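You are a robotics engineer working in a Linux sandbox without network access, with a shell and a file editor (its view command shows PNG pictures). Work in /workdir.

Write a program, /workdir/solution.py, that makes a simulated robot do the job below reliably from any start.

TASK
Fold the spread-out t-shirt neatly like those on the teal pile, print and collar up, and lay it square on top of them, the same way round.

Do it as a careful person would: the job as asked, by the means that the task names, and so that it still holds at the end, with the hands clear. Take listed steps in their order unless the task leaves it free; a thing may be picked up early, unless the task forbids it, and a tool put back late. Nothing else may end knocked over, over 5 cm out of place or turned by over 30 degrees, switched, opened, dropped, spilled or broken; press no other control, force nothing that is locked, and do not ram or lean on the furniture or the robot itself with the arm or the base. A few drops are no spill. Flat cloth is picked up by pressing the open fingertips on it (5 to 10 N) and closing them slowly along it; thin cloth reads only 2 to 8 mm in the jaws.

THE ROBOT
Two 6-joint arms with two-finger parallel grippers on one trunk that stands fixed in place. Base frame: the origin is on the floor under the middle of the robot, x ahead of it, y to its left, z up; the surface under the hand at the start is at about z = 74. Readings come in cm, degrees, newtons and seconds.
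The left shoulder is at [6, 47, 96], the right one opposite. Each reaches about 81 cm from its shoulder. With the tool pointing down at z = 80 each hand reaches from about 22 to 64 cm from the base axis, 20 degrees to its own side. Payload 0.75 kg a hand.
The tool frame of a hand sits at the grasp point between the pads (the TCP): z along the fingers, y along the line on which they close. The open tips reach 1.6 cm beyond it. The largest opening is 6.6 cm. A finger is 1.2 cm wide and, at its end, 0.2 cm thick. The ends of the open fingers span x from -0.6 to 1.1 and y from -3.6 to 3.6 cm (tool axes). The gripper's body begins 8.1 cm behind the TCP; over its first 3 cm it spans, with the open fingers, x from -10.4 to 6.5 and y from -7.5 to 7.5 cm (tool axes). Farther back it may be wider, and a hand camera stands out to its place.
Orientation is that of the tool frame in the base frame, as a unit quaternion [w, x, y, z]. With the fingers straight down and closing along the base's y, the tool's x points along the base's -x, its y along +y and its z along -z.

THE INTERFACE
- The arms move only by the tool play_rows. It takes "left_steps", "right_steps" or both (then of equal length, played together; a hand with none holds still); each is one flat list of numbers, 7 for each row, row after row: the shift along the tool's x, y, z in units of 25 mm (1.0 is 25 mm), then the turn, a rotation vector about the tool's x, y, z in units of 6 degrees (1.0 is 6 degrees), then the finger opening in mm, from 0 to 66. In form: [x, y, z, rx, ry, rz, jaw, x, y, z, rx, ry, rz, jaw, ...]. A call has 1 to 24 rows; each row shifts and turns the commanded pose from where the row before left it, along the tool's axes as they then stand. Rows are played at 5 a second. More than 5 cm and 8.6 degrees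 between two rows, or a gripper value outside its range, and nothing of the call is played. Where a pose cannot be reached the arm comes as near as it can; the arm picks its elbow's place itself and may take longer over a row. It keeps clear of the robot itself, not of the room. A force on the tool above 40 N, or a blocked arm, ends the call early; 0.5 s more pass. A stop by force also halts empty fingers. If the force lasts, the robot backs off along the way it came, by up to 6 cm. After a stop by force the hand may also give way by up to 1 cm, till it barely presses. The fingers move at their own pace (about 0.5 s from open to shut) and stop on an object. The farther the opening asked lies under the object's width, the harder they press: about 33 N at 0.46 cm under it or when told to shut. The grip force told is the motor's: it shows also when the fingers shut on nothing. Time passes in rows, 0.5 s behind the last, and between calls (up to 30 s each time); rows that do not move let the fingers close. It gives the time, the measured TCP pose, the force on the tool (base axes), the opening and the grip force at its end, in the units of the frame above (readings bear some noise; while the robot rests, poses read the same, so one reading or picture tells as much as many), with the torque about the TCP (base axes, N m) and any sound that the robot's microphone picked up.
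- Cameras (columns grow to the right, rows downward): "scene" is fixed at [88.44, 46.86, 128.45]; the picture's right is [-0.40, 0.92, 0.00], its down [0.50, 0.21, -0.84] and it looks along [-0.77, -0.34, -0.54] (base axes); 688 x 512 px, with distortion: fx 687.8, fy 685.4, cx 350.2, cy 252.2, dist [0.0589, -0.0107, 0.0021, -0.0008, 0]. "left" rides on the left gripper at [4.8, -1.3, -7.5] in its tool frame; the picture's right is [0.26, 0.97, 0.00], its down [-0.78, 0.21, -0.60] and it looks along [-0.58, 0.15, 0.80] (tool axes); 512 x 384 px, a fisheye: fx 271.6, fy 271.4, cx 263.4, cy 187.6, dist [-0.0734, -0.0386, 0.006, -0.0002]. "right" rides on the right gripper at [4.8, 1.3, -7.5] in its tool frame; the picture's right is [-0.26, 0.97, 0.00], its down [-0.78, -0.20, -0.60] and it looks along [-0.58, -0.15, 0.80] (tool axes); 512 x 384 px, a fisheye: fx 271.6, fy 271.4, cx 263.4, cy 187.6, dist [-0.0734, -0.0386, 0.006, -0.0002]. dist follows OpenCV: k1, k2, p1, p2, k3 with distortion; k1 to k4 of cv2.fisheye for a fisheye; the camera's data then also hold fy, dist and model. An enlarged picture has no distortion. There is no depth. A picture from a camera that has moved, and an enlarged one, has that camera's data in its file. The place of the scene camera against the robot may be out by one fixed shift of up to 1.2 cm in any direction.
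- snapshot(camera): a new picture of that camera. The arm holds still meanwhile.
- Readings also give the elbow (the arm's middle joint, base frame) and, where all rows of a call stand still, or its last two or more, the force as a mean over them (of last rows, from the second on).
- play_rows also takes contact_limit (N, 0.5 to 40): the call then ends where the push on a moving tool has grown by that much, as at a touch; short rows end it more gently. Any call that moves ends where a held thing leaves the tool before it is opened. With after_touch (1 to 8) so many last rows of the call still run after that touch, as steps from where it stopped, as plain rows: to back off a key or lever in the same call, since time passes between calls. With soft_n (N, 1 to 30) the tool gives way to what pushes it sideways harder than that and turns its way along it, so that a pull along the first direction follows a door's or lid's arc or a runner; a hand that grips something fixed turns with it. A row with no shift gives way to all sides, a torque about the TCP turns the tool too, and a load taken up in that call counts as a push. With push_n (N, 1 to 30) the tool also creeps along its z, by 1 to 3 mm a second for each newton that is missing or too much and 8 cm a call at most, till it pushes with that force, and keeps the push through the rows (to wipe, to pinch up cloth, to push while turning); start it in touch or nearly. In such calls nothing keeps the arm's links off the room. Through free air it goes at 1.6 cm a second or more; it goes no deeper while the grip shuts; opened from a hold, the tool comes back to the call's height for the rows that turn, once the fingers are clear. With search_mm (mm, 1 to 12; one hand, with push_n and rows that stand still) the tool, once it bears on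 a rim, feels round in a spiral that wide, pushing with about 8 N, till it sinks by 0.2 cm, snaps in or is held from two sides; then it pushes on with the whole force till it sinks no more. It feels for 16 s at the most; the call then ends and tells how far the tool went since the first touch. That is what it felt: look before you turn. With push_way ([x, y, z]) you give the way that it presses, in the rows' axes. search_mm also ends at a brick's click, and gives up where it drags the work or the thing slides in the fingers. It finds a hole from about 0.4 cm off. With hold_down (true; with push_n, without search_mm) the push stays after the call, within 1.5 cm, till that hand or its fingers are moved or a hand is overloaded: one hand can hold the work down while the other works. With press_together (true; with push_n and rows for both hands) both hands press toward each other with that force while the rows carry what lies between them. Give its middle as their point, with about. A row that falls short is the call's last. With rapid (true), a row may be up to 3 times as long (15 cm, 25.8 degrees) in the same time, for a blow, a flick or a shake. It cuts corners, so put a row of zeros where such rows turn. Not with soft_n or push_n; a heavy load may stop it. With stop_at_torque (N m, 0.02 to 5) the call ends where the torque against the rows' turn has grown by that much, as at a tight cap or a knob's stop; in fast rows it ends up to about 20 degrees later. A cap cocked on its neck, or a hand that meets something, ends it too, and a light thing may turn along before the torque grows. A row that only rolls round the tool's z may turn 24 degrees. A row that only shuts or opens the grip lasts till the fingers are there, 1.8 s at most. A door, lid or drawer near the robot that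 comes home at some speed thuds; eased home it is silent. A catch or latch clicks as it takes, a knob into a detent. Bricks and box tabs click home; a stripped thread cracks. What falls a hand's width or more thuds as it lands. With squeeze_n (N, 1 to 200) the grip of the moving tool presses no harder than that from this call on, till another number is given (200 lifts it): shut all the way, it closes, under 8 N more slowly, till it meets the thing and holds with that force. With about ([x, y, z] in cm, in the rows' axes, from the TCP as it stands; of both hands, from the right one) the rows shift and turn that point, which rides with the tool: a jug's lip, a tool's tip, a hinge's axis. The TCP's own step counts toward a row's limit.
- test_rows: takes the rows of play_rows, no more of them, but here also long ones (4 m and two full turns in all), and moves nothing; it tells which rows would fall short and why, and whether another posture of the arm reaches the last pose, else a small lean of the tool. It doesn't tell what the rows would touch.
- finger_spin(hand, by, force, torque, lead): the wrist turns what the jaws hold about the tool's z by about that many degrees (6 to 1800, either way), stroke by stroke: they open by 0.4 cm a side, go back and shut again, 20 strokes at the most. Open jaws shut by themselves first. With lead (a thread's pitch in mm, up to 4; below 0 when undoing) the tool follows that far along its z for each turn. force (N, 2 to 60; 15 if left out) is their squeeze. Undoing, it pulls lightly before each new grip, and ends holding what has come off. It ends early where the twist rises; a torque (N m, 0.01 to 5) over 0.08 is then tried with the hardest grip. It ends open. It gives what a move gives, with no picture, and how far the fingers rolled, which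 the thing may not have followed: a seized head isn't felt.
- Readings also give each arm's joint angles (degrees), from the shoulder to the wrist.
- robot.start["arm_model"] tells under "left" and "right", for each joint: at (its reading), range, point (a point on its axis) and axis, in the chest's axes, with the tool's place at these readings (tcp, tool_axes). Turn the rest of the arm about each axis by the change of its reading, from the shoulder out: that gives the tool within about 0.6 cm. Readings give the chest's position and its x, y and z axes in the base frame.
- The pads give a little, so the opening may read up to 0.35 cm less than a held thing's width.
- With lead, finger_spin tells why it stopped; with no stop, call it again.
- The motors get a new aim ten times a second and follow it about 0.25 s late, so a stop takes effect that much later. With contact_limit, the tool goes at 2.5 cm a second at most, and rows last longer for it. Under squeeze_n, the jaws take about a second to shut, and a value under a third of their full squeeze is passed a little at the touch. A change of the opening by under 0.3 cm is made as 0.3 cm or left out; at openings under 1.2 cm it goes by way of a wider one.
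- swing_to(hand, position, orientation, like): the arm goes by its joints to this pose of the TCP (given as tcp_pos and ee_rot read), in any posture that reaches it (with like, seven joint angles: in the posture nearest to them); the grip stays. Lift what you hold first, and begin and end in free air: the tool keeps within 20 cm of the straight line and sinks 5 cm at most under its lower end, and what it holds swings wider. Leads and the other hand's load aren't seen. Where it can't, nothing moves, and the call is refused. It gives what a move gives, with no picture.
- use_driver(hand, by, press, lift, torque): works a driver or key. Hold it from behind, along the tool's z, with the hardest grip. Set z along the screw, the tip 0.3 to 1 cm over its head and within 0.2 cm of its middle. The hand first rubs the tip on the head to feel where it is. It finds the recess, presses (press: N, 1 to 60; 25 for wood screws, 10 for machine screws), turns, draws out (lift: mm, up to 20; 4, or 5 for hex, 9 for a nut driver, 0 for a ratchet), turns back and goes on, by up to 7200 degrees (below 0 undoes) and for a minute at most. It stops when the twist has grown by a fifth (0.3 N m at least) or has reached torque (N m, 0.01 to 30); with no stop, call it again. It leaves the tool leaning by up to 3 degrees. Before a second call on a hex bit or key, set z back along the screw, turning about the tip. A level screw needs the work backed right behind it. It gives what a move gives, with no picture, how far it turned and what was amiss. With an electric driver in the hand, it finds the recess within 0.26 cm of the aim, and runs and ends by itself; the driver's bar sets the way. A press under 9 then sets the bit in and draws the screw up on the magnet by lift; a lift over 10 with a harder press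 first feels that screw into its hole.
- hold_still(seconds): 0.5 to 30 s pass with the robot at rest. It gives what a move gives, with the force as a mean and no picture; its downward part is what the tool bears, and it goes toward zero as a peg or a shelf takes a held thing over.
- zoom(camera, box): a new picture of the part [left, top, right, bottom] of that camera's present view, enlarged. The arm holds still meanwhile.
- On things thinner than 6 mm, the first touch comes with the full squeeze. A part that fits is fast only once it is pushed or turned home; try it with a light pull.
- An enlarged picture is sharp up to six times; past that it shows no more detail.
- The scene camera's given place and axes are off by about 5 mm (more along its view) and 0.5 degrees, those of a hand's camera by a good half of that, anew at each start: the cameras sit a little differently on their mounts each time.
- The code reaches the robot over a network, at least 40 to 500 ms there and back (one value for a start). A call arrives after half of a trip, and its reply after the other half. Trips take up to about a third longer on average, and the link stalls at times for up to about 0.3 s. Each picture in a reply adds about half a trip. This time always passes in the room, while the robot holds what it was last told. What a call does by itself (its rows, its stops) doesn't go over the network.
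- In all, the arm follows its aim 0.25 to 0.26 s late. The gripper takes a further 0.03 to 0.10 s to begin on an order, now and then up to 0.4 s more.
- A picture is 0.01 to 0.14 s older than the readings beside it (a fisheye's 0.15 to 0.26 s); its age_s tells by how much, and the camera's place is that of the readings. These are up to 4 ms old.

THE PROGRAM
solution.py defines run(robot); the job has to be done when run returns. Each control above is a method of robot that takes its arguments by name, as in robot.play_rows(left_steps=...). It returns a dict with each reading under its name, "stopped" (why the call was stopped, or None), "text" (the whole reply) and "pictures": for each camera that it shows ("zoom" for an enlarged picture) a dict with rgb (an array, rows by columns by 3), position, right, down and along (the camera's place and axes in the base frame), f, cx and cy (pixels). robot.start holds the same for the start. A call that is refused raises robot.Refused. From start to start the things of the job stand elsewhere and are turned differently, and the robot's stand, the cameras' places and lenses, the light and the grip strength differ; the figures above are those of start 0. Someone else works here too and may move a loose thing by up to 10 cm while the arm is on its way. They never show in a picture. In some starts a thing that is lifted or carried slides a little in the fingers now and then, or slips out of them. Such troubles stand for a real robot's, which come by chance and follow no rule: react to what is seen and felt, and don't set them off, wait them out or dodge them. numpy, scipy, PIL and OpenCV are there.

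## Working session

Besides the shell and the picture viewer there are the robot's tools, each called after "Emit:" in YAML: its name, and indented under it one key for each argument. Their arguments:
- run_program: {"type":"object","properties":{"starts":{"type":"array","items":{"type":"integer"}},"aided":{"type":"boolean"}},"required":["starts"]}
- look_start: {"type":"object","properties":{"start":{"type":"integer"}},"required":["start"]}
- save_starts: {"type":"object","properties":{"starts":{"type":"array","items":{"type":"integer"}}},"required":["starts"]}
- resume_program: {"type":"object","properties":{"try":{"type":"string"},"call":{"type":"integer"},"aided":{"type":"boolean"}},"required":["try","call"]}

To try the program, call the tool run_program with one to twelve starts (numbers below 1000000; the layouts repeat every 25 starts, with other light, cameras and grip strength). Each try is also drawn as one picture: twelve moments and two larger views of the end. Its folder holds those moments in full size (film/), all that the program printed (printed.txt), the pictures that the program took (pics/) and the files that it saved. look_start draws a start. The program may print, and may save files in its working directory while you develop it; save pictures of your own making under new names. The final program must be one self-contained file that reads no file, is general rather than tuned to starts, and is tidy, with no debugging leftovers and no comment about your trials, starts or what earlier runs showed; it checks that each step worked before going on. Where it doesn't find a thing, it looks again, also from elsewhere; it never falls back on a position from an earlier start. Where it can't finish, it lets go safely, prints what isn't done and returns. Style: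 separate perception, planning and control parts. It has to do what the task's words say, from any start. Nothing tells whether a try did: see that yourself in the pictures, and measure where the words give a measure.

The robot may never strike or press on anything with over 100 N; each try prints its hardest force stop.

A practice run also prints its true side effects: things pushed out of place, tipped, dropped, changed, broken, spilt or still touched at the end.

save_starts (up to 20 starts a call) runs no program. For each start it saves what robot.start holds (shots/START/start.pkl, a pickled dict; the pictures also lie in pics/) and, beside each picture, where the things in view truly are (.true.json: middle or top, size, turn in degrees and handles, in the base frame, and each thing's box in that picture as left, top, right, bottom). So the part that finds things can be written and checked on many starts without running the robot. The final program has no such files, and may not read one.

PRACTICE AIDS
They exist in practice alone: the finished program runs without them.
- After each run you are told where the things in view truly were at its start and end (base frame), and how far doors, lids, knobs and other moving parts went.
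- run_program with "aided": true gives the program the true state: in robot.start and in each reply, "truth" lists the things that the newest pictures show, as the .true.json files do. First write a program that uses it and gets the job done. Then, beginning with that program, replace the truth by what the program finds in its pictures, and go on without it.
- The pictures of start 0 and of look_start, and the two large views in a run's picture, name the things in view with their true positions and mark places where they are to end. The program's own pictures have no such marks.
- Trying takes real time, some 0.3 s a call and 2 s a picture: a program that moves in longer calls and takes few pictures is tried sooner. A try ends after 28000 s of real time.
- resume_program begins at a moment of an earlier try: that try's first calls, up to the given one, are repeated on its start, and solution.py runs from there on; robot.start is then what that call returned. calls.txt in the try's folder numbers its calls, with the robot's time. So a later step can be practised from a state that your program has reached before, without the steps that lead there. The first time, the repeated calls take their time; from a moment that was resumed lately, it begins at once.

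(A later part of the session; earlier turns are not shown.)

View /workdir/pics/s.png

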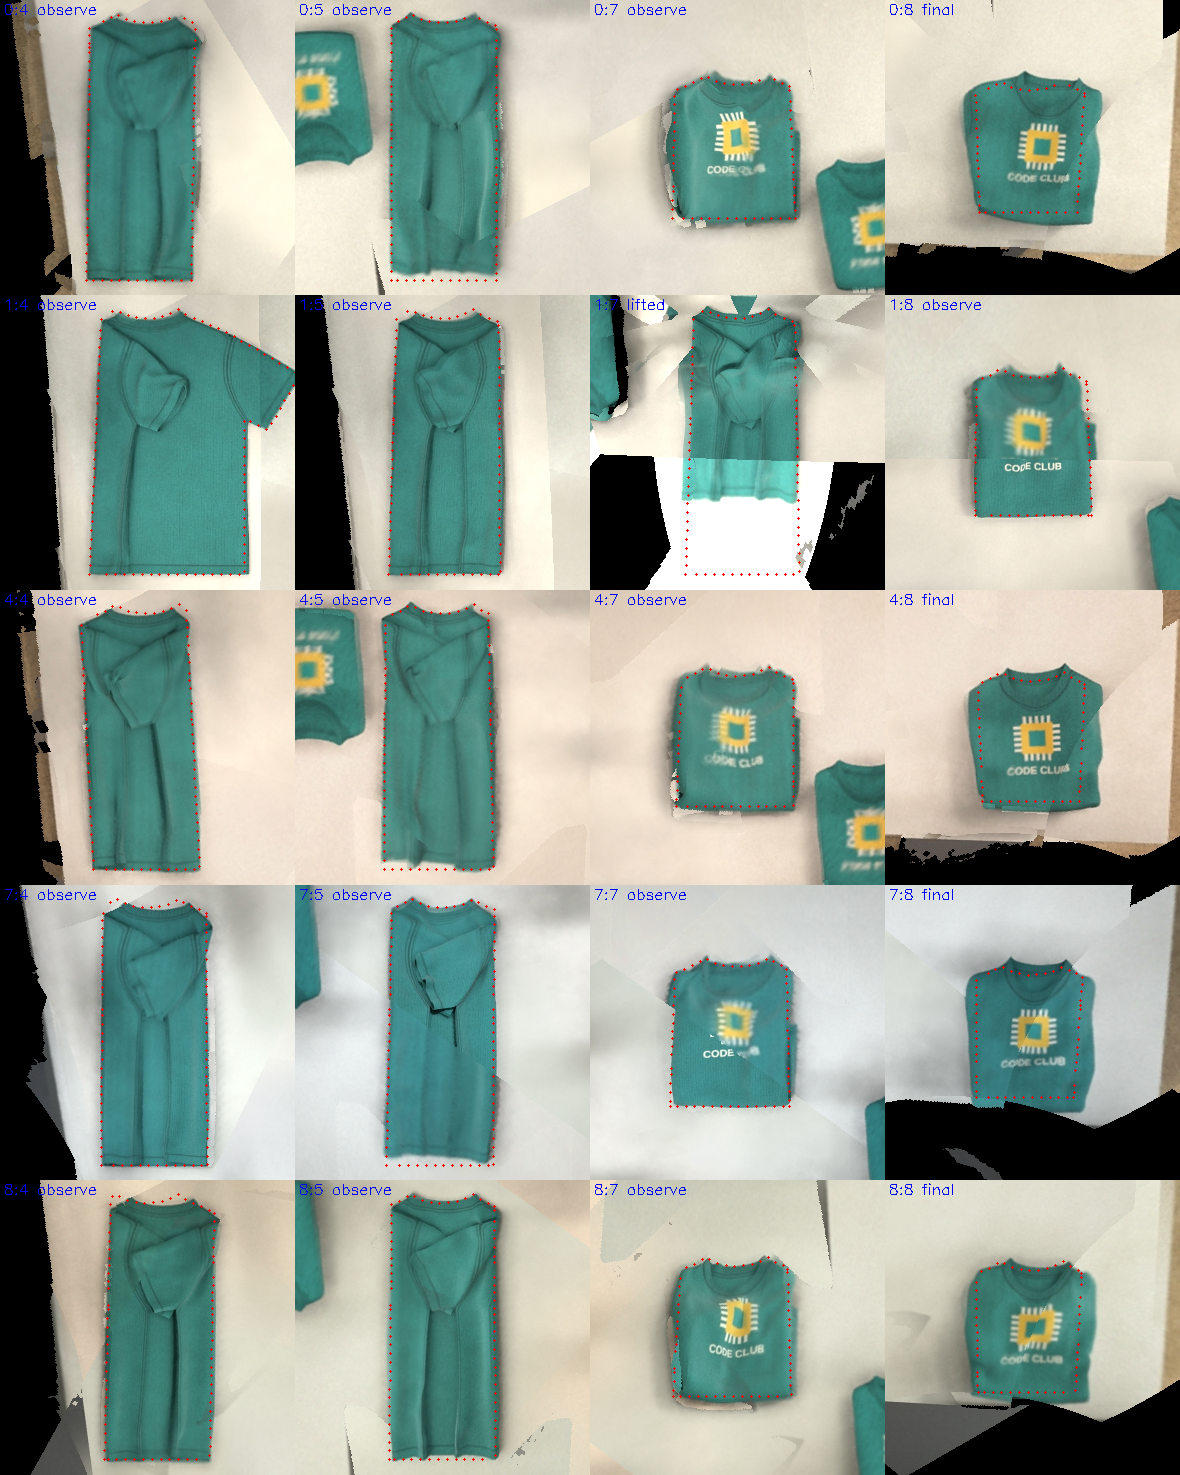

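```bash
cd /workdir; ls; wc -l src/*; cat mk.sh; cat src/a_head.py
```

```text
__pycache__
dev
main.py
mk.sh
pics
runs
shots
solution.py
src
start0
  151 src/a_head.py
  366 src/b_perception.py
  232 src/c_planning.py
  142 src/d_control.py
  156 src/e_job.py
   86 src/z_debug.py
 1133 total
#!/bin/sh
# mk.sh [final | extra-file]
cd /workdir
cat src/a_head.py src/b_perception.py src/c_planning.py src/d_control.py src/e_job.py > main.py
if [ "$1" = final ]; then cp main.py solution.py; else cat main.py src/z_debug.py $1 > solution.py; fi
python3 -m pyflakes main.py 2>/dev/null; python3 -m py_compile solution.py; awk 'length>120{print FILENAME": "FNR": long"}' main.py
"""Fold a spread-out t-shirt like those on the pile and lay it square on top of them.

Lengths are in cm, angles in degrees and jaw openings in mm. A hand's pose is that of its fingertips.
"""
import copy
import re
from collections import namedtuple

import cv2
import numpy as np
from scipy.ndimage import map_coordinates
from scipy.spatial.transform import Rotation

HANDS = ("left", "right")
TABLE = 74.0
UP = np.array([0.0, 0.0, 1.0])
LEFT, RIGHT = 1, -1
OPEN = 66

Pose = namedtuple("Pose", "tip rot jaw")


class Unfinished(Exception):
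    """The job cannot be taken further."""


# ---------------------------------------------------------------- geometry

def unit(vector):
    return np.asarray(vector, float) / max(np.linalg.norm(vector), 1e-9)


def heading(yaw):
    return np.array([np.cos(np.radians(yaw)), np.sin(np.radians(yaw)), 0.0])


def yaw_of(vector):
    return np.degrees(np.arctan2(vector[1], vector[0]))


def wrap(angle, period=360):
    return (angle + period / 2) % period - period / 2


def turn(degrees):
    """Rotation matrix of a rotation vector."""
    return Rotation.from_rotvec(np.radians(degrees)).as_matrix()


def turn_between(first, second):
    """Rotation vector, in the first one's axes, that leads to the second."""
    return np.degrees(Rotation.from_matrix(first.T @ second).as_rotvec())


def tool(yaw):
    """Fingers straight down, closing across the given heading."""
    return turn(UP * yaw) @ np.diag([-1.0, 1.0, -1.0])


def at_height(point, z):
    return np.array([point[0], point[1], z], float)


class Frame:
    """Axes on the table: u runs from hem to collar and v to the left of it."""

    def __init__(self, origin, yaw):
        self.origin, self.yaw = at_height(origin, 0), yaw
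        self.u, self.v = heading(yaw), heading(yaw + 90)

    def __call__(self, u, v, z=TABLE):
        return self.origin + u * self.u + v * self.v + z * UP

    def local(self, points):
        offset = np.asarray(points)[..., :2] - self.origin[:2]
        return np.stack([offset @ self.u[:2], offset @ self.v[:2]], -1)

    def toward(self, other, share, pivot=0):
        """The frame part of the way to another, turning about its point (pivot, 0)."""
        yaw = self.yaw + share * wrap(other.yaw - self.yaw)
        return Frame((1 - share) * self(pivot, 0) + share * other(pivot, 0) - pivot * heading(yaw), yaw)


# ---------------------------------------------------------------- arm model

SHOULDER = {"left": np.array([6.0, 47.0, 96.0]), "right": np.array([6.0, -47.0, 96.0])}
UPPER_ARM, FOREARM, WRIST_TO_TIP, TCP_TO_TIP = 30.6, 30.0, 21.6, 1.6


def bearing(hand, point):
    return yaw_of(point - SHOULDER[hand])


def elbow_and_wrist(hand, tip, rot):
    wrist = tip - WRIST_TO_TIP * rot[:, 2]
    span = wrist - SHOULDER[hand]
    length = np.linalg.norm(span)
    cosine = (UPPER_ARM ** 2 + length ** 2 - FOREARM ** 2) / (2 * UPPER_ARM * length)
    slope = np.arccos(span[2] / length) - np.arccos(min(cosine, 1))
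    return SHOULDER[hand] + UPPER_ARM * (heading(yaw_of(span)) * np.sin(slope) + UP * np.cos(slope)), wrist


def reachable(hand, tip, rot):
    """Whether shoulder and elbow stay short of their stops."""
    elbow, wrist = elbow_and_wrist(hand, tip, rot)
    return np.linalg.norm(wrist - SHOULDER[hand]) < 59.6 and elbow[2] - SHOULDER[hand][2] > 6.6


def lean(hand, tip, rot, axis=None, depth=0.0):
    """Lean the tool outward about a level axis as little as it takes to reach the tip and `depth` below it."""
    tangent = heading(bearing(hand, tip) - 90)
    axis = tangent if axis is None else axis * np.sign(axis @ tangent)
    for angle in range(60):
        leaning = turn(axis * angle) @ rot
        if reachable(hand, tip, leaning) and reachable(hand, tip - depth * UP, leaning):
            break
    return leaning


def tilt(rot):
    return np.degrees(np.arccos(np.clip(-rot[2, 2], -1, 1)))


def error_basis(hand, tip, rot, point):
    """Turn and shift of a point on the hand per degree of each joint's offset and per cm of the shoulder's."""
    shoulder = SHOULDER[hand]
    elbow, wrist = elbow_and_wrist(hand, tip, rot)
    forward = heading(bearing(hand, wrist))
    across, forearm = np.cross(UP, forward), unit(wrist - elbow)
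    joints = [(UP, shoulder), (across, shoulder), (forward, shoulder), (across, elbow),
              (forearm, wrist), (unit(np.cross(forearm, rot[:, 2])), wrist), (rot[:, 2], wrist)]
    columns = [np.r_[axis, np.radians(1) * np.cross(axis, point - centre)] for axis, centre in joints]
    return np.c_[np.array(columns).T, np.eye(6)[:, 3:]]


class Calibration:
    """How far the arms and the cameras truly lie from where they are read."""

    ARM = np.array([1, 1, .3, 1, 2, 2, 3, .3, .3, .3])
    MOUNT = np.array([.3, .3, .3, .25, .25, .25])
    SPREAD = {"left": np.r_[ARM, MOUNT], "right": np.r_[ARM, MOUNT], "scene": np.array([.5, .5, .5, 1, 1, 1])}

    def __init__(self):
        self.values = {camera: np.zeros(len(spread)) for camera, spread in self.SPREAD.items()}

    def shifted(self, hand, tip, rot, sign):
        """The true pose of a read one (sign 1), or the reading of a true one (sign -1)."""
        error = sign * error_basis(hand, tip, rot, tip) @ self.values[hand][:len(self.ARM)]
        return tip + error[3:], turn(error[:3]) @ rot
```

```bash
cd /workdir; cat src/b_perception.py
```

```text
# ---------------------------------------------------------------- perception

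class View:
    """One picture: where it shows cloth or bare table, and the rays along the border between them."""

    TEAL, BRIGHT = 0.14, 70

    def __init__(self, camera, picture, hand_pose=None):
        self.camera = camera
        self.position = np.array(picture["position"], float)
        left, _, right = np.linalg.svd(np.array([picture["right"], picture["down"], picture["along"]], float).T)
        self.axes = left @ right
        self.lens = np.array([[picture["f"], 0, picture["cx"]],
                              [0, picture.get("fy", picture["f"]), picture["cy"]], [0, 0, 1.0]])
        self.distortion = np.array(picture.get("dist", [0] * 5), float)
        self.fisheye = picture.get("model") == "fisheye"
        self.basis = np.eye(6)
        if hand_pose:
            self.basis = np.c_[error_basis(camera, *hand_pose, self.position), np.kron(np.eye(2), hand_pose[1])]

        red, green, blue = cv2.GaussianBlur(picture["rgb"].astype(np.float32), (0, 0), 0.8).transpose(2, 0, 1)
        teal = np.minimum(green - red, 1.5 * (blue - red)) / (green + red + 20)
        cloth = cv2.morphologyEx((teal > self.TEAL).astype(np.uint8), cv2.MORPH_OPEN, np.ones((3, 3), np.uint8))
        contours = [c for c in cv2.findContours(cloth, cv2.RETR_EXTERNAL, cv2.CHAIN_APPROX_NONE)[0] if len(c) > 30]
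        filled = cv2.drawContours(np.zeros_like(cloth), contours, -1, 1, cv2.FILLED) > 0
        self.labels = np.where(filled, 1.0, -1.0 * (green > self.BRIGHT)).astype(np.float32)
        self.printed = (filled & (cloth == 0) & (green > self.BRIGHT)).astype(np.float32)
        self.border = self._rays(self._border_pixels(contours, filled, teal, green))

    def _border_pixels(self, contours, filled, teal, green):
        """Sub-pixel points of the cloth's outline, except where the dark robot or the picture's rim makes it."""
        def sample(image, pixels):
            return map_coordinates(image, pixels.T[::-1], order=1, mode="nearest")

        pixels = np.concatenate([c[::2, 0] for c in contours] + [np.zeros((0, 2))])
        slope_y, slope_x = np.gradient(cv2.GaussianBlur(filled.astype(np.float32), (0, 0), 2))
        out = -np.c_[sample(slope_x, pixels), sample(slope_y, pixels)]
        out /= np.linalg.norm(out, axis=1)[:, None] + 1e-9
        beyond = sample(green, pixels + 3.5 * out)
        good = (beyond > np.maximum(sample(green, pixels - 3 * out), self.BRIGHT))
        good &= sample(teal, pixels + 4 * out) < self.TEAL / 2
        good &= (pixels > 4).all(1) & (pixels < np.array(filled.shape[::-1]) - 5).all(1)
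        if self.fisheye:
            good &= np.linalg.norm(pixels - self.lens[:2, 2], axis=1) < 0.9 * self.lens[0, 0]
        inner, outer = sample(teal, pixels), sample(teal, pixels + 1.5 * out)
        step = np.clip(1.5 * (inner - self.TEAL) / np.maximum(inner - outer, 1e-3), -1, 2)
        return (pixels + out * step[:, None])[good]

    def _rays(self, pixels):
        if not len(pixels):
            return np.zeros((0, 3))
        undistort = cv2.fisheye.undistortPoints if self.fisheye else cv2.undistortPoints
        flat = undistort(pixels.reshape(-1, 1, 2), self.lens, self.distortion).reshape(-1, 2)
        rays = np.c_[flat, np.ones(len(flat))] @ self.axes.T
        rays /= np.linalg.norm(rays, axis=1)[:, None]
        return rays[rays[:, 2] < -0.3]

    def correction(self, calibration):
        """The camera's true place and the turn that puts its rays right."""
        error = self.basis @ calibration.values[self.camera]
        return self.position + error[3:], turn(error[:3])

    def sample(self, image, points, calibration):
        """Values of an image at points of the room; 0 where they are out of view."""
        position, twist = self.correction(calibration)
        local = (points - position) @ twist @ self.axes
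        in_view = local[:, 2] > np.linalg.norm(local, axis=1) * (0.55 if self.fisheye else 0.75)
        local[~in_view] = UP
        project = cv2.fisheye.projectPoints if self.fisheye else cv2.projectPoints
        pixels = project(local.reshape(-1, 1, 3), np.zeros(3), np.zeros(3), self.lens, self.distortion)[0]
        return in_view * map_coordinates(image, pixels.reshape(-1, 2).T[::-1], order=1)


def polygon_distance(points, polygon):
    """Distance from a polygon's outline, negative inside."""
    edges = np.roll(polygon, -1, 0) - polygon
    dx, dy = points[:, :1] - polygon[:, 0], points[:, 1:] - polygon[:, 1]
    along = np.clip((dx * edges[:, 0] + dy * edges[:, 1]) / (edges ** 2).sum(1), 0, 1)
    distance = np.sqrt(((dx - along * edges[:, 0]) ** 2 + (dy - along * edges[:, 1]) ** 2).min(1))
    crossings = ((dy < 0) != (dy < edges[:, 1])) & ((dx * edges[:, 1] < dy * edges[:, 0]) == (edges[:, 1] > 0))
    return np.where(crossings.sum(1) % 2, -distance, distance)


class Garment:
    """A t-shirt's outline on the table, cut off along the folds that it has."""

    HALF = np.array([(0, 16.65), (26.5, 16.65), (24.6, 20.6), (34, 26),
                     (41.1, 13.8), (44.2, 6.6), (45.1, 5.4), (43.9, 3)])
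    PATTERN = np.vstack([HALF, [(43.5, 0)], HALF[::-1] * [1, -1]])
    HEM_CORNER, SLEEVE_CORNER, LENGTH = HALF[0], HALF[3], HALF[:, 0].max()
    X, Y, YAW, SIZE, HEIGHT = range(5)
    SIDE, END = {LEFT: [5, 6], RIGHT: [7, 8]}, [9, 10]
    THIN, NO_FOLD = 0.3, 99

    def __init__(self):
        self.values = np.array([0, 0, 0, 1, self.THIN] + [self.NO_FOLD] * 4 + [-self.NO_FOLD] * 2, float)
        self.prior = self.values.copy()
        self.spread = np.array([20, 20, 30, 0.03] + [0] * 7, float)

    def expect(self, index, value, spread):
        """Set values, and how far a fit may take them from there."""
        self.values[index] = self.prior[index] = value
        self.spread[index] = spread
        return self

    def place(self, frame):
        return self.expect([self.X, self.Y, self.YAW], [*frame.origin[:2], frame.yaw], [20, 20, 30])

    def keep_shape(self, slack):
        """Take the measured shape as known, but for this much slack in the folds."""
        folds = [index for index in self.SIDE[LEFT] + self.SIDE[RIGHT] + self.END if self.spread[index]]
        self.expect(folds, self.values[folds], slack)
        return self.expect([self.SIZE, self.HEIGHT], self.values[[self.SIZE, self.HEIGHT]], 0)

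    def copy(self):
        return copy.deepcopy(self)

    @property
    def frame(self):
        return Frame(self.values[:2], self.values[self.YAW])

    @property
    def size(self):
        return self.values[self.SIZE]

    @property
    def length(self):
        return self.LENGTH * self.size

    @property
    def top(self):
        return TABLE + self.values[self.HEIGHT]

    @property
    def start(self):
        """Where the outline begins along u: at the hem, or at the fold across."""
        return max(self.values[self.END].mean(), 0)

    @property
    def middle(self):
        return self.frame((self.start + self.length) / 2, 0)

    def is_folded(self, side):
        return self.values[self.SIDE[side]].max() < self.NO_FOLD / 2

    def fold_line(self, side, u):
        """Distance from the centre line to the fold on one side."""
        first, last = self.values[self.SIDE[side]]
        return first + (last - first) * (u - self.start) / (self.length - self.start)

    def box(self):
        """With both sides folded: a frame in the middle of the end opposite the collar, the length and the width."""
        ends = [self.frame(u, (self.fold_line(LEFT, u) - self.fold_line(RIGHT, u)) / 2)
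                for u in (self.start, self.length)]
        width = self.values[self.SIDE[LEFT] + self.SIDE[RIGHT]].sum() / 2
        return Frame(ends[0], yaw_of(ends[1] - ends[0])), self.length - self.start, width

    def distance(self, points):
        """Distance from the outline, negative inside."""
        local = self.frame.local(points)
        u, v = local.T
        left, right = self.values[self.END]
        return np.max([polygon_distance(local, self.PATTERN * self.size), v - self.fold_line(LEFT, u),
                       -v - self.fold_line(RIGHT, u), (left + right) / 2 + (left - right) * v / 20 - u], 0)

    def miss(self, origins, rays):
        """How far rays pass outside the garment, given its thickness."""
        left, right = (self.values[self.HEIGHT] if self.is_folded(side) else self.THIN for side in (LEFT, RIGHT))
        height = np.where(self.frame.local(strike(origins, rays, TABLE))[:, 1] > 0, left, right)
        return np.min([self.distance(strike(origins, rays, TABLE + share * height)) for share in (0.2, 0.85)], 0)

    def outline(self, step=1.0):
        """Evenly spaced points of the outline."""
        corners = np.vstack([self.PATTERN, self.PATTERN[:1]]) * self.size
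        run = np.r_[0, np.cumsum(np.linalg.norm(np.diff(corners, axis=0), axis=1))]
        u, v = (np.interp(np.arange(0, run[-1], step), run, axis) for axis in corners.T)
        u = np.maximum(u, self.start)
        v = np.clip(v, -self.fold_line(RIGHT, u), self.fold_line(LEFT, u))
        cells = np.unique(np.round(np.c_[u, v] / step), axis=0, return_index=True)[1]
        return np.array([self.frame(u[i], v[i]) for i in cells])


def strike(origins, rays, z):
    """Where rays meet a level."""
    return origins + rays * ((z - origins[:, 2]) / rays[:, 2])[:, None]


class Sight:
    """Pictures of one state of the table, taken together."""

    XS, YS = np.arange(5.0, 100), np.arange(-65.0, 75)
    GRID = np.stack(np.meshgrid(XS, YS, [TABLE], indexing="ij"), -1).reshape(-1, 3)

    def __init__(self, views, calibration):
        self.views, self.calibration = views, calibration

    def around(self, point, radius):
        """The same pictures, with only the border that lies near a point."""
        views = [copy.copy(view) for view in self.views]
        for view in views:
            origins, rays = Sight([view], self.calibration).rays()
            view.border = view.border[np.linalg.norm(strike(origins, rays, TABLE) - point, axis=1) < radius]
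        return Sight(views, self.calibration)

    def rays(self):
        origins, rays = [], []
        for view in self.views:
            position, twist = view.correction(self.calibration)
            origins.append(np.tile(position, (len(view.border), 1)))
            rays.append(view.border @ twist.T)
        return np.concatenate(origins), np.concatenate(rays)

    def cloth_at(self, points):
        """1 where the pictures show cloth, -1 where they show none, 0 where they don't tell."""
        votes = np.array([view.sample(view.labels, points, self.calibration) for view in self.views])
        return votes.sum(0) / np.maximum(np.abs(votes).sum(0), 1)

    def print_on(self, garment):
        """Area and middle of the print that shows on top of a garment, from the picture with the best view of it."""
        cells = self.GRID[garment.distance(self.GRID) < -1.5] + UP * (garment.top - TABLE)

        def quality(view):
            seen = np.abs(view.sample(view.labels, cells, self.calibration)).mean()
            return seen ** 4 * unit(view.position - cells.mean(0))[2]

        view = max(self.views, key=quality)
        printed = view.sample(view.printed, cells, self.calibration)
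        return printed.sum(), printed @ cells / max(printed.sum(), 1e-9)

    def search(self, garment, turns, radius=np.inf, others=()):
        """Move a garment to where it covers most cloth and least table, within a radius of where it was."""
        cloth = self.cloth_at(self.GRID)
        for other in others:
            cloth[other.distance(self.GRID) < 1] = -1
        cloth = cloth.reshape(len(self.XS), -1)
        allowed = np.linalg.norm(self.GRID - garment.middle, axis=1) < radius
        span = np.arange(-36.0, 37)
        patch = np.stack(np.meshgrid(span, span, indexing="ij"), -1).reshape(-1, 2)
        pivot, trial, found = (garment.start + garment.length) / 2, garment.copy(), []
        for yaw in garment.frame.yaw + np.asarray(turns):
            inside = trial.place(Frame(-pivot * heading(yaw), yaw)).distance(patch) < 0
            score = cv2.filter2D(cloth, -1, inside.reshape(len(span), -1) * 1.0, borderType=cv2.BORDER_CONSTANT)
            score = np.where(allowed, score.ravel(), -np.inf)
            found.append((score.max(), yaw, score.argmax()))
        _, yaw, cell = max(found)
        garment.place(Frame(self.GRID[cell] - pivot * heading(yaw), yaw))

    def fit(self, garments, calibrate=False, scales=(3, 2, 2, 1.3, 1.3, .8, .8, .5, .5, .4, .4)):
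        """Fit outlines, and the calibration if asked, to the border rays. Returns how many rays agree."""
        cameras = list(self.calibration.values) if calibrate else []
        for scale in scales:
            origins, rays = self.rays()
            misses = np.array([garment.miss(origins, rays) for garment in garments])
            owner, miss = misses.argmin(0), misses.min(0)
            reach = (TABLE - origins[:, 2]) / rays[:, 2]
            slopes, pulls, spreads, normal = [], [], [], np.zeros((len(miss), 2))
            for number, garment in enumerate(garments):
                mine = (owner == number) & (miss < 12)
                slope = np.zeros((len(miss), len(garment.values)))
                for index in np.flatnonzero(garment.spread):
                    trial = garment.copy()
                    trial.values[index] += 1e-4
                    slope[mine, index] = (trial.miss(origins[mine], rays[mine]) - miss[mine]) / 1e-4
                normal -= slope[:, :2]
                slopes.append(slope)
                pulls.append(garment.prior - garment.values)
                spreads.append(garment.spread)
            shift = np.c_[normal, -(normal * rays[:, :2]).sum(1) / rays[:, 2]]
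            by_pose = np.c_[np.radians(1) * reach[:, None] * np.cross(rays, shift), shift]
            parts = np.split(by_pose, np.cumsum([len(view.border) for view in self.views])[:-1])
            for camera in cameras:
                values = self.calibration.values[camera]
                slopes.append(np.vstack([part @ view.basis if view.camera == camera
                                         else np.zeros((len(part), len(values)))
                                         for part, view in zip(parts, self.views)]))
                pulls.append(-values)
                spreads.append(Calibration.SPREAD[camera])
            slope, pull, spread = np.hstack(slopes), np.concatenate(pulls), np.concatenate(spreads)
            stiffness = 1 / np.maximum(spread, 1e-6) ** 2
            weight = 0.3 * (45 / np.maximum(reach, 35)) ** 2 / (scale ** 2 + miss ** 2) / (1 + (miss / scale / 3) ** 2)
            step = np.linalg.solve(slope.T @ (slope * weight[:, None]) + np.diag(stiffness),
                                   stiffness * pull - slope.T @ (weight * miss))
            for values in [g.values for g in garments] + [self.calibration.values[c] for c in cameras]:
                values += step[:len(values)]
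                step = step[len(values):]
        return np.exp(-(miss / 0.4) ** 2).sum()

    def border_of(self, garment, others=()):
        """Border points that belong to a garment, and how far outside its outline each lies."""
        origins, rays = self.rays()
        miss = garment.miss(origins, rays)
        mine = miss < np.min([np.full(len(miss), 12.0)] + [other.miss(origins, rays) for other in others], 0)
        return strike(origins, rays, (TABLE + garment.top) / 2)[mine], miss[mine]

    def local_offset(self, garment, point):
        """How far the cloth round a point of the outline lies off the fitted shape."""
        points, miss = self.border_of(garment)
        near = (np.linalg.norm(points - point, axis=1) < 6) & (np.abs(miss) < 2.5)
        points, miss = points[near], miss[near]
        normal = np.stack([garment.distance(points + 1e-3 * axis) - garment.distance(points)
                           for axis in np.eye(3)], -1) / 1e-3
        return np.linalg.solve(normal.T @ normal + 5 * np.eye(3), normal.T @ miss)

    def agreement(self, garments):
        """Share of the border near the garments that runs along their outlines; a print's border doesn't count."""
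        origins, rays = self.rays()
        misses = np.array([garment.miss(origins, rays) for garment in garments])
        miss = misses.min(0)
        in_print = np.array([garment.start > 0 for garment in garments])[misses.argmin(0)] & (miss < -1.5)
        return (np.sum(np.abs(miss) < 1.5) + 10) / (np.sum((miss < 12) & ~in_print) + 10)

    def protrusion(self, garment, others=()):
        """How far cloth sticks out of a garment's outline."""
        miss = np.sort(self.border_of(garment, others)[1])
        return miss[-8] if len(miss) > 8 else np.inf

    def support(self, garment, others=()):
        """Share of a garment's outline that the pictures bear out."""
        points, miss = self.border_of(garment, others)
        points = points[np.abs(miss) < 1, :2]
        if not len(points):
            return 0.0
        gaps = np.linalg.norm(garment.outline()[:, None, :2] - points, axis=2).min(1)
        return np.mean(gaps < 1.5 + garment.values[Garment.HEIGHT] / 4)


def folded(size, width, length, height):
    """Outline of a fully folded shirt of about these measures."""
    garment = Garment().expect(Garment.SIZE, size, 0).expect(Garment.HEIGHT, height, 0.4 * height)
    garment.expect(Garment.SIDE[LEFT] + Garment.SIDE[RIGHT], width / 2, 1.5)
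    return garment.expect(Garment.END, garment.length - length, 2)


def find_spread_shirt(sight):
    """Find the spread shirt and calibrate the arms and cameras on its outline."""
    shirt = Garment()
    sight.search(shirt, range(-180, 180, 5))
    sight.fit([shirt], calibrate=True, scales=(6, 6, 4, 4, 3, 3, 2, 2, 1.3, 1.3, .8, .8, .5, .5))
    return shirt


def find_pile(sight, shirt):
    """Find the pile, and which way its collar lies."""
    pile = folded(shirt.size, 0.42 * shirt.length, 0.5 * shirt.length, 4)
    sight.search(pile, range(-90, 90, 6), others=[shirt])
    pivot = (pile.start + pile.length) / 2
    trials = [pile.copy().place(Frame(pile.middle - pivot * heading(yaw), yaw))
              for yaw in wrap(pile.frame.yaw + np.arange(0, 360, 90))]
    return max(trials, key=lambda trial: sight.fit([shirt.copy(), trial]))


def find_again(sight, shirt, pile):
    """Find shirt and pile near where they should be. Returns how well the pictures agree, and both."""
    shirt, pile = shirt.copy(), pile.copy()
    sight.search(shirt, range(-24, 25, 4), 15, others=[pile])
    sight.search(pile, range(-18, 19, 6), 12, others=[shirt])
    return sight.fit([shirt, pile]), shirt, pile


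def find_hem(sight, strip):
    """Put a strip's outline on its hem end, which alone lies on the table; unchanged if that isn't seen."""
    seen = strip.copy().keep_shape(0.7)
    agreeing = sight.around(strip.frame(0, 0), 14).fit([seen])
    return seen if agreeing > 30 and np.linalg.norm(seen.frame(0, 0) - strip.frame(0, 0)) < 6 else strip
```

```bash
cd /workdir; cat src/c_planning.py
```

```text
# ---------------------------------------------------------------- planning

VIEWPOINTS = [{"left": ((42, 30, 98), 50), "right": ((40, -4, 98), -50)},
              {"left": ((45, 33, 106), -80), "right": ((40, -22, 106), 80)},
              {"left": ((28, 22, 110), 0), "right": ((30, -14, 110), 20)}]
NEAREST_X = 25.0  # nearer than this, a hand at the table meets the robot's own frame

# A station is a place for the shirt where both hands reach all that a fold needs. The shirt is slid there by
# two fingertips (holds, in its own axes), on a way that bulges round the pile.
Station = namedtuple("Station", "frame holds bulge")
SIDE_STATIONS = {LEFT: Station(Frame((39.5, -4), 62), {"left": (38, 12), "right": (7, -14)}, (0, 0)),
                 RIGHT: Station(Frame((30.5, -5.5), 84), {"left": (35, 5), "right": (3, 4)}, (0, 0))}
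ACROSS_STATION = Station(Frame((69.5, 0), 180), {"left": (40.5, 0), "right": (12, 0.5)}, (5, 6))

# A grip is the pose in which open fingers press on the cloth, and the hand's shift while they close.
Grip = namedtuple("Grip", "pose shift")


def reaching(hand, tip, yaw, jaw, depth=1.0):
    """Pose at a tip, with the fingers as nearly straight down as the reach allows."""
    return Pose(tip, lean(hand, tip, tool(yaw), depth=depth), jaw)


def view_poses(viewpoint):
    return {hand: reaching(hand, np.array(tip, float), yaw, OPEN) for hand, (tip, yaw) in viewpoint.items()}


def raised(pose, height):
    return pose._replace(tip=pose.tip + height * UP)


def clear_of_pile(station, shirt, pile):
    """The station, moved to the left as far as it takes for the shirt to lie clear of the pile."""
    frame = station.frame
    while pile.distance(shirt.copy().place(frame).outline()).min() < 2.5:
        frame = Frame(frame.origin + (0, 0.5, 0), frame.yaw)
    return station._replace(frame=frame)


def plan_slide(shirt, station):
    """Fingertip paths that slide the shirt to a station and keep it taut between the hands."""
    start, goal = shirt.frame, station.frame
    bulge = at_height(station.bulge, 0) * min(abs(wrap(goal.yaw - start.yaw)) / 90, 1)

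    def frame_at(share):
        frame = start.toward(goal, share, shirt.length / 2)
        return Frame(frame.origin + bulge * np.sin(np.pi * share), frame.yaw)

    def usable(hand, hold):
        tips = [frame_at(share)(*hold) for share in (0, 0.5, 1)]
        return all(tip[0] > NEAREST_X + 1.5 and tilt(reaching(hand, tip, 0, 0).rot) < 30 for tip in tips)

    inside = start.local(Sight.GRID[shirt.distance(Sight.GRID) < -2.2])
    holds = {}
    for hand, wanted in station.holds.items():
        nearest = inside[np.argsort(np.linalg.norm(inside - np.multiply(wanted, shirt.size), axis=1))]
        holds[hand] = next((hold for hold in nearest if usable(hand, hold)), None)
    if any(hold is None for hold in holds.values()) or np.linalg.norm(holds["left"] - holds["right"]) < 20:
        raise Unfinished("the shirt lies where the hands cannot slide it")

    way = max(np.linalg.norm(goal(*hold) - start(*hold)) for hold in holds.values())
    frames = [frame_at(share) for share in np.linspace(0, 1, int(way / 1.6) + 3)]
    halfway, paths = frame_at(0.5), {}
    for hand, hold in holds.items():
        stretch = 0.5 * unit(hold - np.mean(list(holds.values()), 0))
        yaw = bearing(hand, halfway(*hold)) - halfway.yaw
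        paths[hand] = [reaching(hand, frame(*(hold + stretch * min(i / 3, 1)), shirt.top), frame.yaw + yaw, 0, depth=3)
                       for i, frame in enumerate(frames)]
    return paths


class SideFold:
    """One side is taken at hem and sleeve, carried over in an arc and stroked flat."""

    JAW, STROKE_JAW = 40, 25
    EDGE = {"left": (32.3, 25.0), "right": (2.2, 16.65)}
    # Cloth in the fingers and in the bend of the fold, and the way that the body is drawn along.
    TAKE_UP = {LEFT: {"left": 8.2, "right": 6.2}, RIGHT: {"left": 9.0, "right": 4.8}}
    STROKE = {"left": 6.0, "right": 3.8}

    def __init__(self, shirt, side, line, edge_offsets):
        frame, self.inward = shirt.frame, -side * shirt.frame.v
        self.yaw, self.grips, self.ends = frame.yaw, {}, {}
        self.height = (shirt.top if shirt.is_folded(-side) else TABLE + 0.6) + 1.7
        for hand, (u, v) in self.edge_points(shirt).items():
            tip = frame(u, side * (v - 1), TABLE + Garment.THIN) + edge_offsets[hand]
            rot = tool(frame.yaw)
            pose = Pose(tip, lean(hand, tip, rot, axis=rot[:, 1], depth=2), self.JAW)
            self.grips[hand] = Grip(pose, self.inward * 0.9)
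            self.ends[hand] = frame(u, side * (2 * line(u) - v + self.TAKE_UP[side][hand]), self.height)

    @classmethod
    def edge_points(cls, shirt):
        return {hand: np.multiply(point, shirt.size) for hand, point in cls.EDGE.items()}

    def within_reach(self):
        grips = [grip.pose for grip in self.grips.values()]
        strokes = [path[-1] for path in self.release().values()]
        return (all(tilt(pose.rot) < 20 for pose in grips) and all(tilt(pose.rot) < 30 for pose in strokes)
                and all(pose.tip[0] > NEAREST_X - 1.5 for pose in grips + strokes))

    def carry(self, tips):
        paths = {}
        for hand, start in tips.items():
            end = self.ends[hand] + 1.3 * UP
            rise = 0.4 * np.linalg.norm(end - start)
            paths[hand] = [reaching(hand, start + (end - start) * (1 - np.cos(angle)) / 2 + rise * np.sin(angle) * UP,
                                    self.yaw, 0) for angle in np.linspace(0, np.pi, 13)[1:]]
        return paths

    def release(self):
        return {hand: [reaching(hand, end + self.inward * way, self.yaw, jaw)
                       for way, jaw in stroke(self.STROKE[hand], self.STROKE_JAW)]
                for hand, end in self.ends.items()}


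def stroke(length, jaw):
    """Way and jaw opening, step by step, of letting go and stroking on."""
    return [(0, 0), (0.25, jaw)] + [(0.25 + length * share, jaw) for share in (0.15, 0.4, 0.7, 1)]


def side_by_side(frame, places, jaws=0, half_span=7.2, splay=70):
    """Paths of both hands, leaning apart, through places (u, z) on the axis of a frame that points ahead."""
    paths = {}
    for hand, side in zip(HANDS, (LEFT, RIGHT)):
        rot = turn(-10 * side * frame.u) @ tool(frame.yaw + side * splay)
        tips = [frame(u, side * half_span, z) for u, z in places]
        paths[hand] = [Pose(tip, lean(hand, tip, rot, depth=1.5), jaw)
                       for tip, jaw in zip(tips, np.broadcast_to(jaws, len(tips)))]
    return paths


def joined(*parts):
    return {hand: [pose for part in parts for pose in part[hand]] for hand in parts[0]}


class FoldAcross:
    """The strip is lifted by its shoulders, which draws the hem nearer, and the collar is laid over the hem."""

    JAW, SPLAY, LIFT = 40, 50, 22.5
    INSET = 2.4, 0.85  # from the collar's end and from the side
    BEND, BEYOND_GRIP = 5.7, 5.0  # cloth in the bend of the fold, and between the fingertips and the collar's end

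    def __init__(self, strip, length):
        box, self.strip_length, _ = strip.box()
        self.frame, self.length = Frame(box(self.strip_length, 0), box.yaw + 180), length
        half_span = np.mean([strip.fold_line(side, strip.length) for side in (LEFT, RIGHT)]) - self.INSET[1]
        poses = side_by_side(self.frame, [(self.INSET[0], TABLE + 0.5)], self.JAW, half_span, self.SPLAY)
        self.grips = {hand: Grip(poses[hand][0], 0.9 * heading(self.frame.yaw + side * (self.SPLAY - 90)))
                      for hand, side in zip(HANDS, (LEFT, RIGHT))}
        self.half_span = half_span - 0.6

    def within_reach(self):
        return all(NEAREST_X - 1 < grip.pose.tip[0] < NEAREST_X + 5 and abs(grip.pose.tip[1]) < 14
                   for grip in self.grips.values()) and abs(wrap(self.frame.yaw)) < 8

    def paths(self, frame, places, jaws=0):
        return side_by_side(frame, places, jaws, self.half_span, self.SPLAY)

    def lift(self):
        return self.paths(self.frame, [(self.INSET[0] + 0.7 + np.sin(np.pi * share), TABLE + 1 + self.LIFT * share)
                                       for share in np.linspace(0, 1, 8)[1:]])

    def drawn(self, strip):
        """The strip's outline, moved as far as lifting it draws the hem."""
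        return strip.copy().place(Frame(strip.frame(0.62 * self.LIFT, 0), strip.frame.yaw))

    def spine(self, drawn):
        """Frame in the middle of the fold that gives the upper half its length, with the hem lying as it does."""
        hem = drawn.box()[0].origin
        yaw = yaw_of(hem - self.frame(self.INSET[0], 0, 0))
        return Frame(hem - (self.strip_length - self.length - self.BEND) * heading(yaw), yaw)

    def carry(self, spine):
        """The lean of the stroke is taken early, so that the arms lag in the same way all along."""
        over, end, top = -2, self.length - self.BEYOND_GRIP, TABLE + self.length - 1.4
        start = spine.local(self.frame(self.INSET[0] + 0.7, 0))[0]
        arc = [(over + (end - over) * np.sin(angle), TABLE + 4.5 + (top - TABLE - 4.5) * np.cos(angle))
               for angle in np.linspace(0, np.pi / 2, 10)]
        level = self.paths(spine, [((start + over) / 2, (top + TABLE + self.LIFT) / 2)])
        return joined(level, self.steady(self.paths(spine, arc), spine))

    def release(self, spine):
        return self.steady(self.stroke(spine), spine)

    def stroke(self, spine):
        ways, jaws = zip(*stroke(3.8, 25))
        return self.paths(spine, [(self.length - self.BEYOND_GRIP + way, TABLE + 3.5) for way in ways], jaws)

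    def steady(self, paths, spine):
        last = self.stroke(spine)
        return {hand: [pose._replace(rot=last[hand][-1].rot) for pose in path] for hand, path in paths.items()}


class Transfer:
    """The folded shirt is taken at the corners of its fold, hung over the pile and laid down collar first."""

    JAW, INSET, LIFT = 55, 1.2, 27

    def __init__(self, parcel):
        self.frame, self.length, _ = parcel.box()
        poses = side_by_side(self.frame, [(self.INSET, TABLE + 1.3)], self.JAW, half_span=6.9)
        self.grips = {hand: Grip(path[0], self.frame.u * 0.9) for hand, path in poses.items()}

    def lift(self):
        return side_by_side(self.frame, [(self.INSET + 10 * share ** 2, TABLE + 2 + self.LIFT * share)
                                         for share in np.linspace(0, 1, 7)[1:]])

    def target(self, pile):
        """The frame that the folded shirt gets when it lies centred on the pile."""
        box, length, _ = pile.box()
        return Frame(box((length - self.length) / 2, 0), box.yaw)

    def carry(self, pile):
        target = self.target(pile)
        start = Frame(self.frame(self.INSET + 10, 0), self.frame.yaw)
        end = Frame(target(self.length + 1, 0), target.yaw)
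        return joined(*[side_by_side(start.toward(end, share), [(0, pile.top + self.length + 2.5)])
                        for share in np.linspace(0, 1, 7)[1:]])

    def lower(self, pile):
        shares = np.linspace(0, 1, 13)
        back = (shares + np.sin(shares * np.pi / 2)) / 2
        high = (1 - shares + np.cos(shares * np.pi / 2)) / 2
        return side_by_side(self.target(pile), np.c_[2 + (self.length - 1) * (1 - back),
                                                     pile.top + 3 + (self.length - 4.5) * high])

    def release(self, pile):
        ways, jaws = zip(*stroke(0.3, 45))
        return side_by_side(self.target(pile), [(2 - way, pile.top + 2.5) for way in ways], jaws)
```

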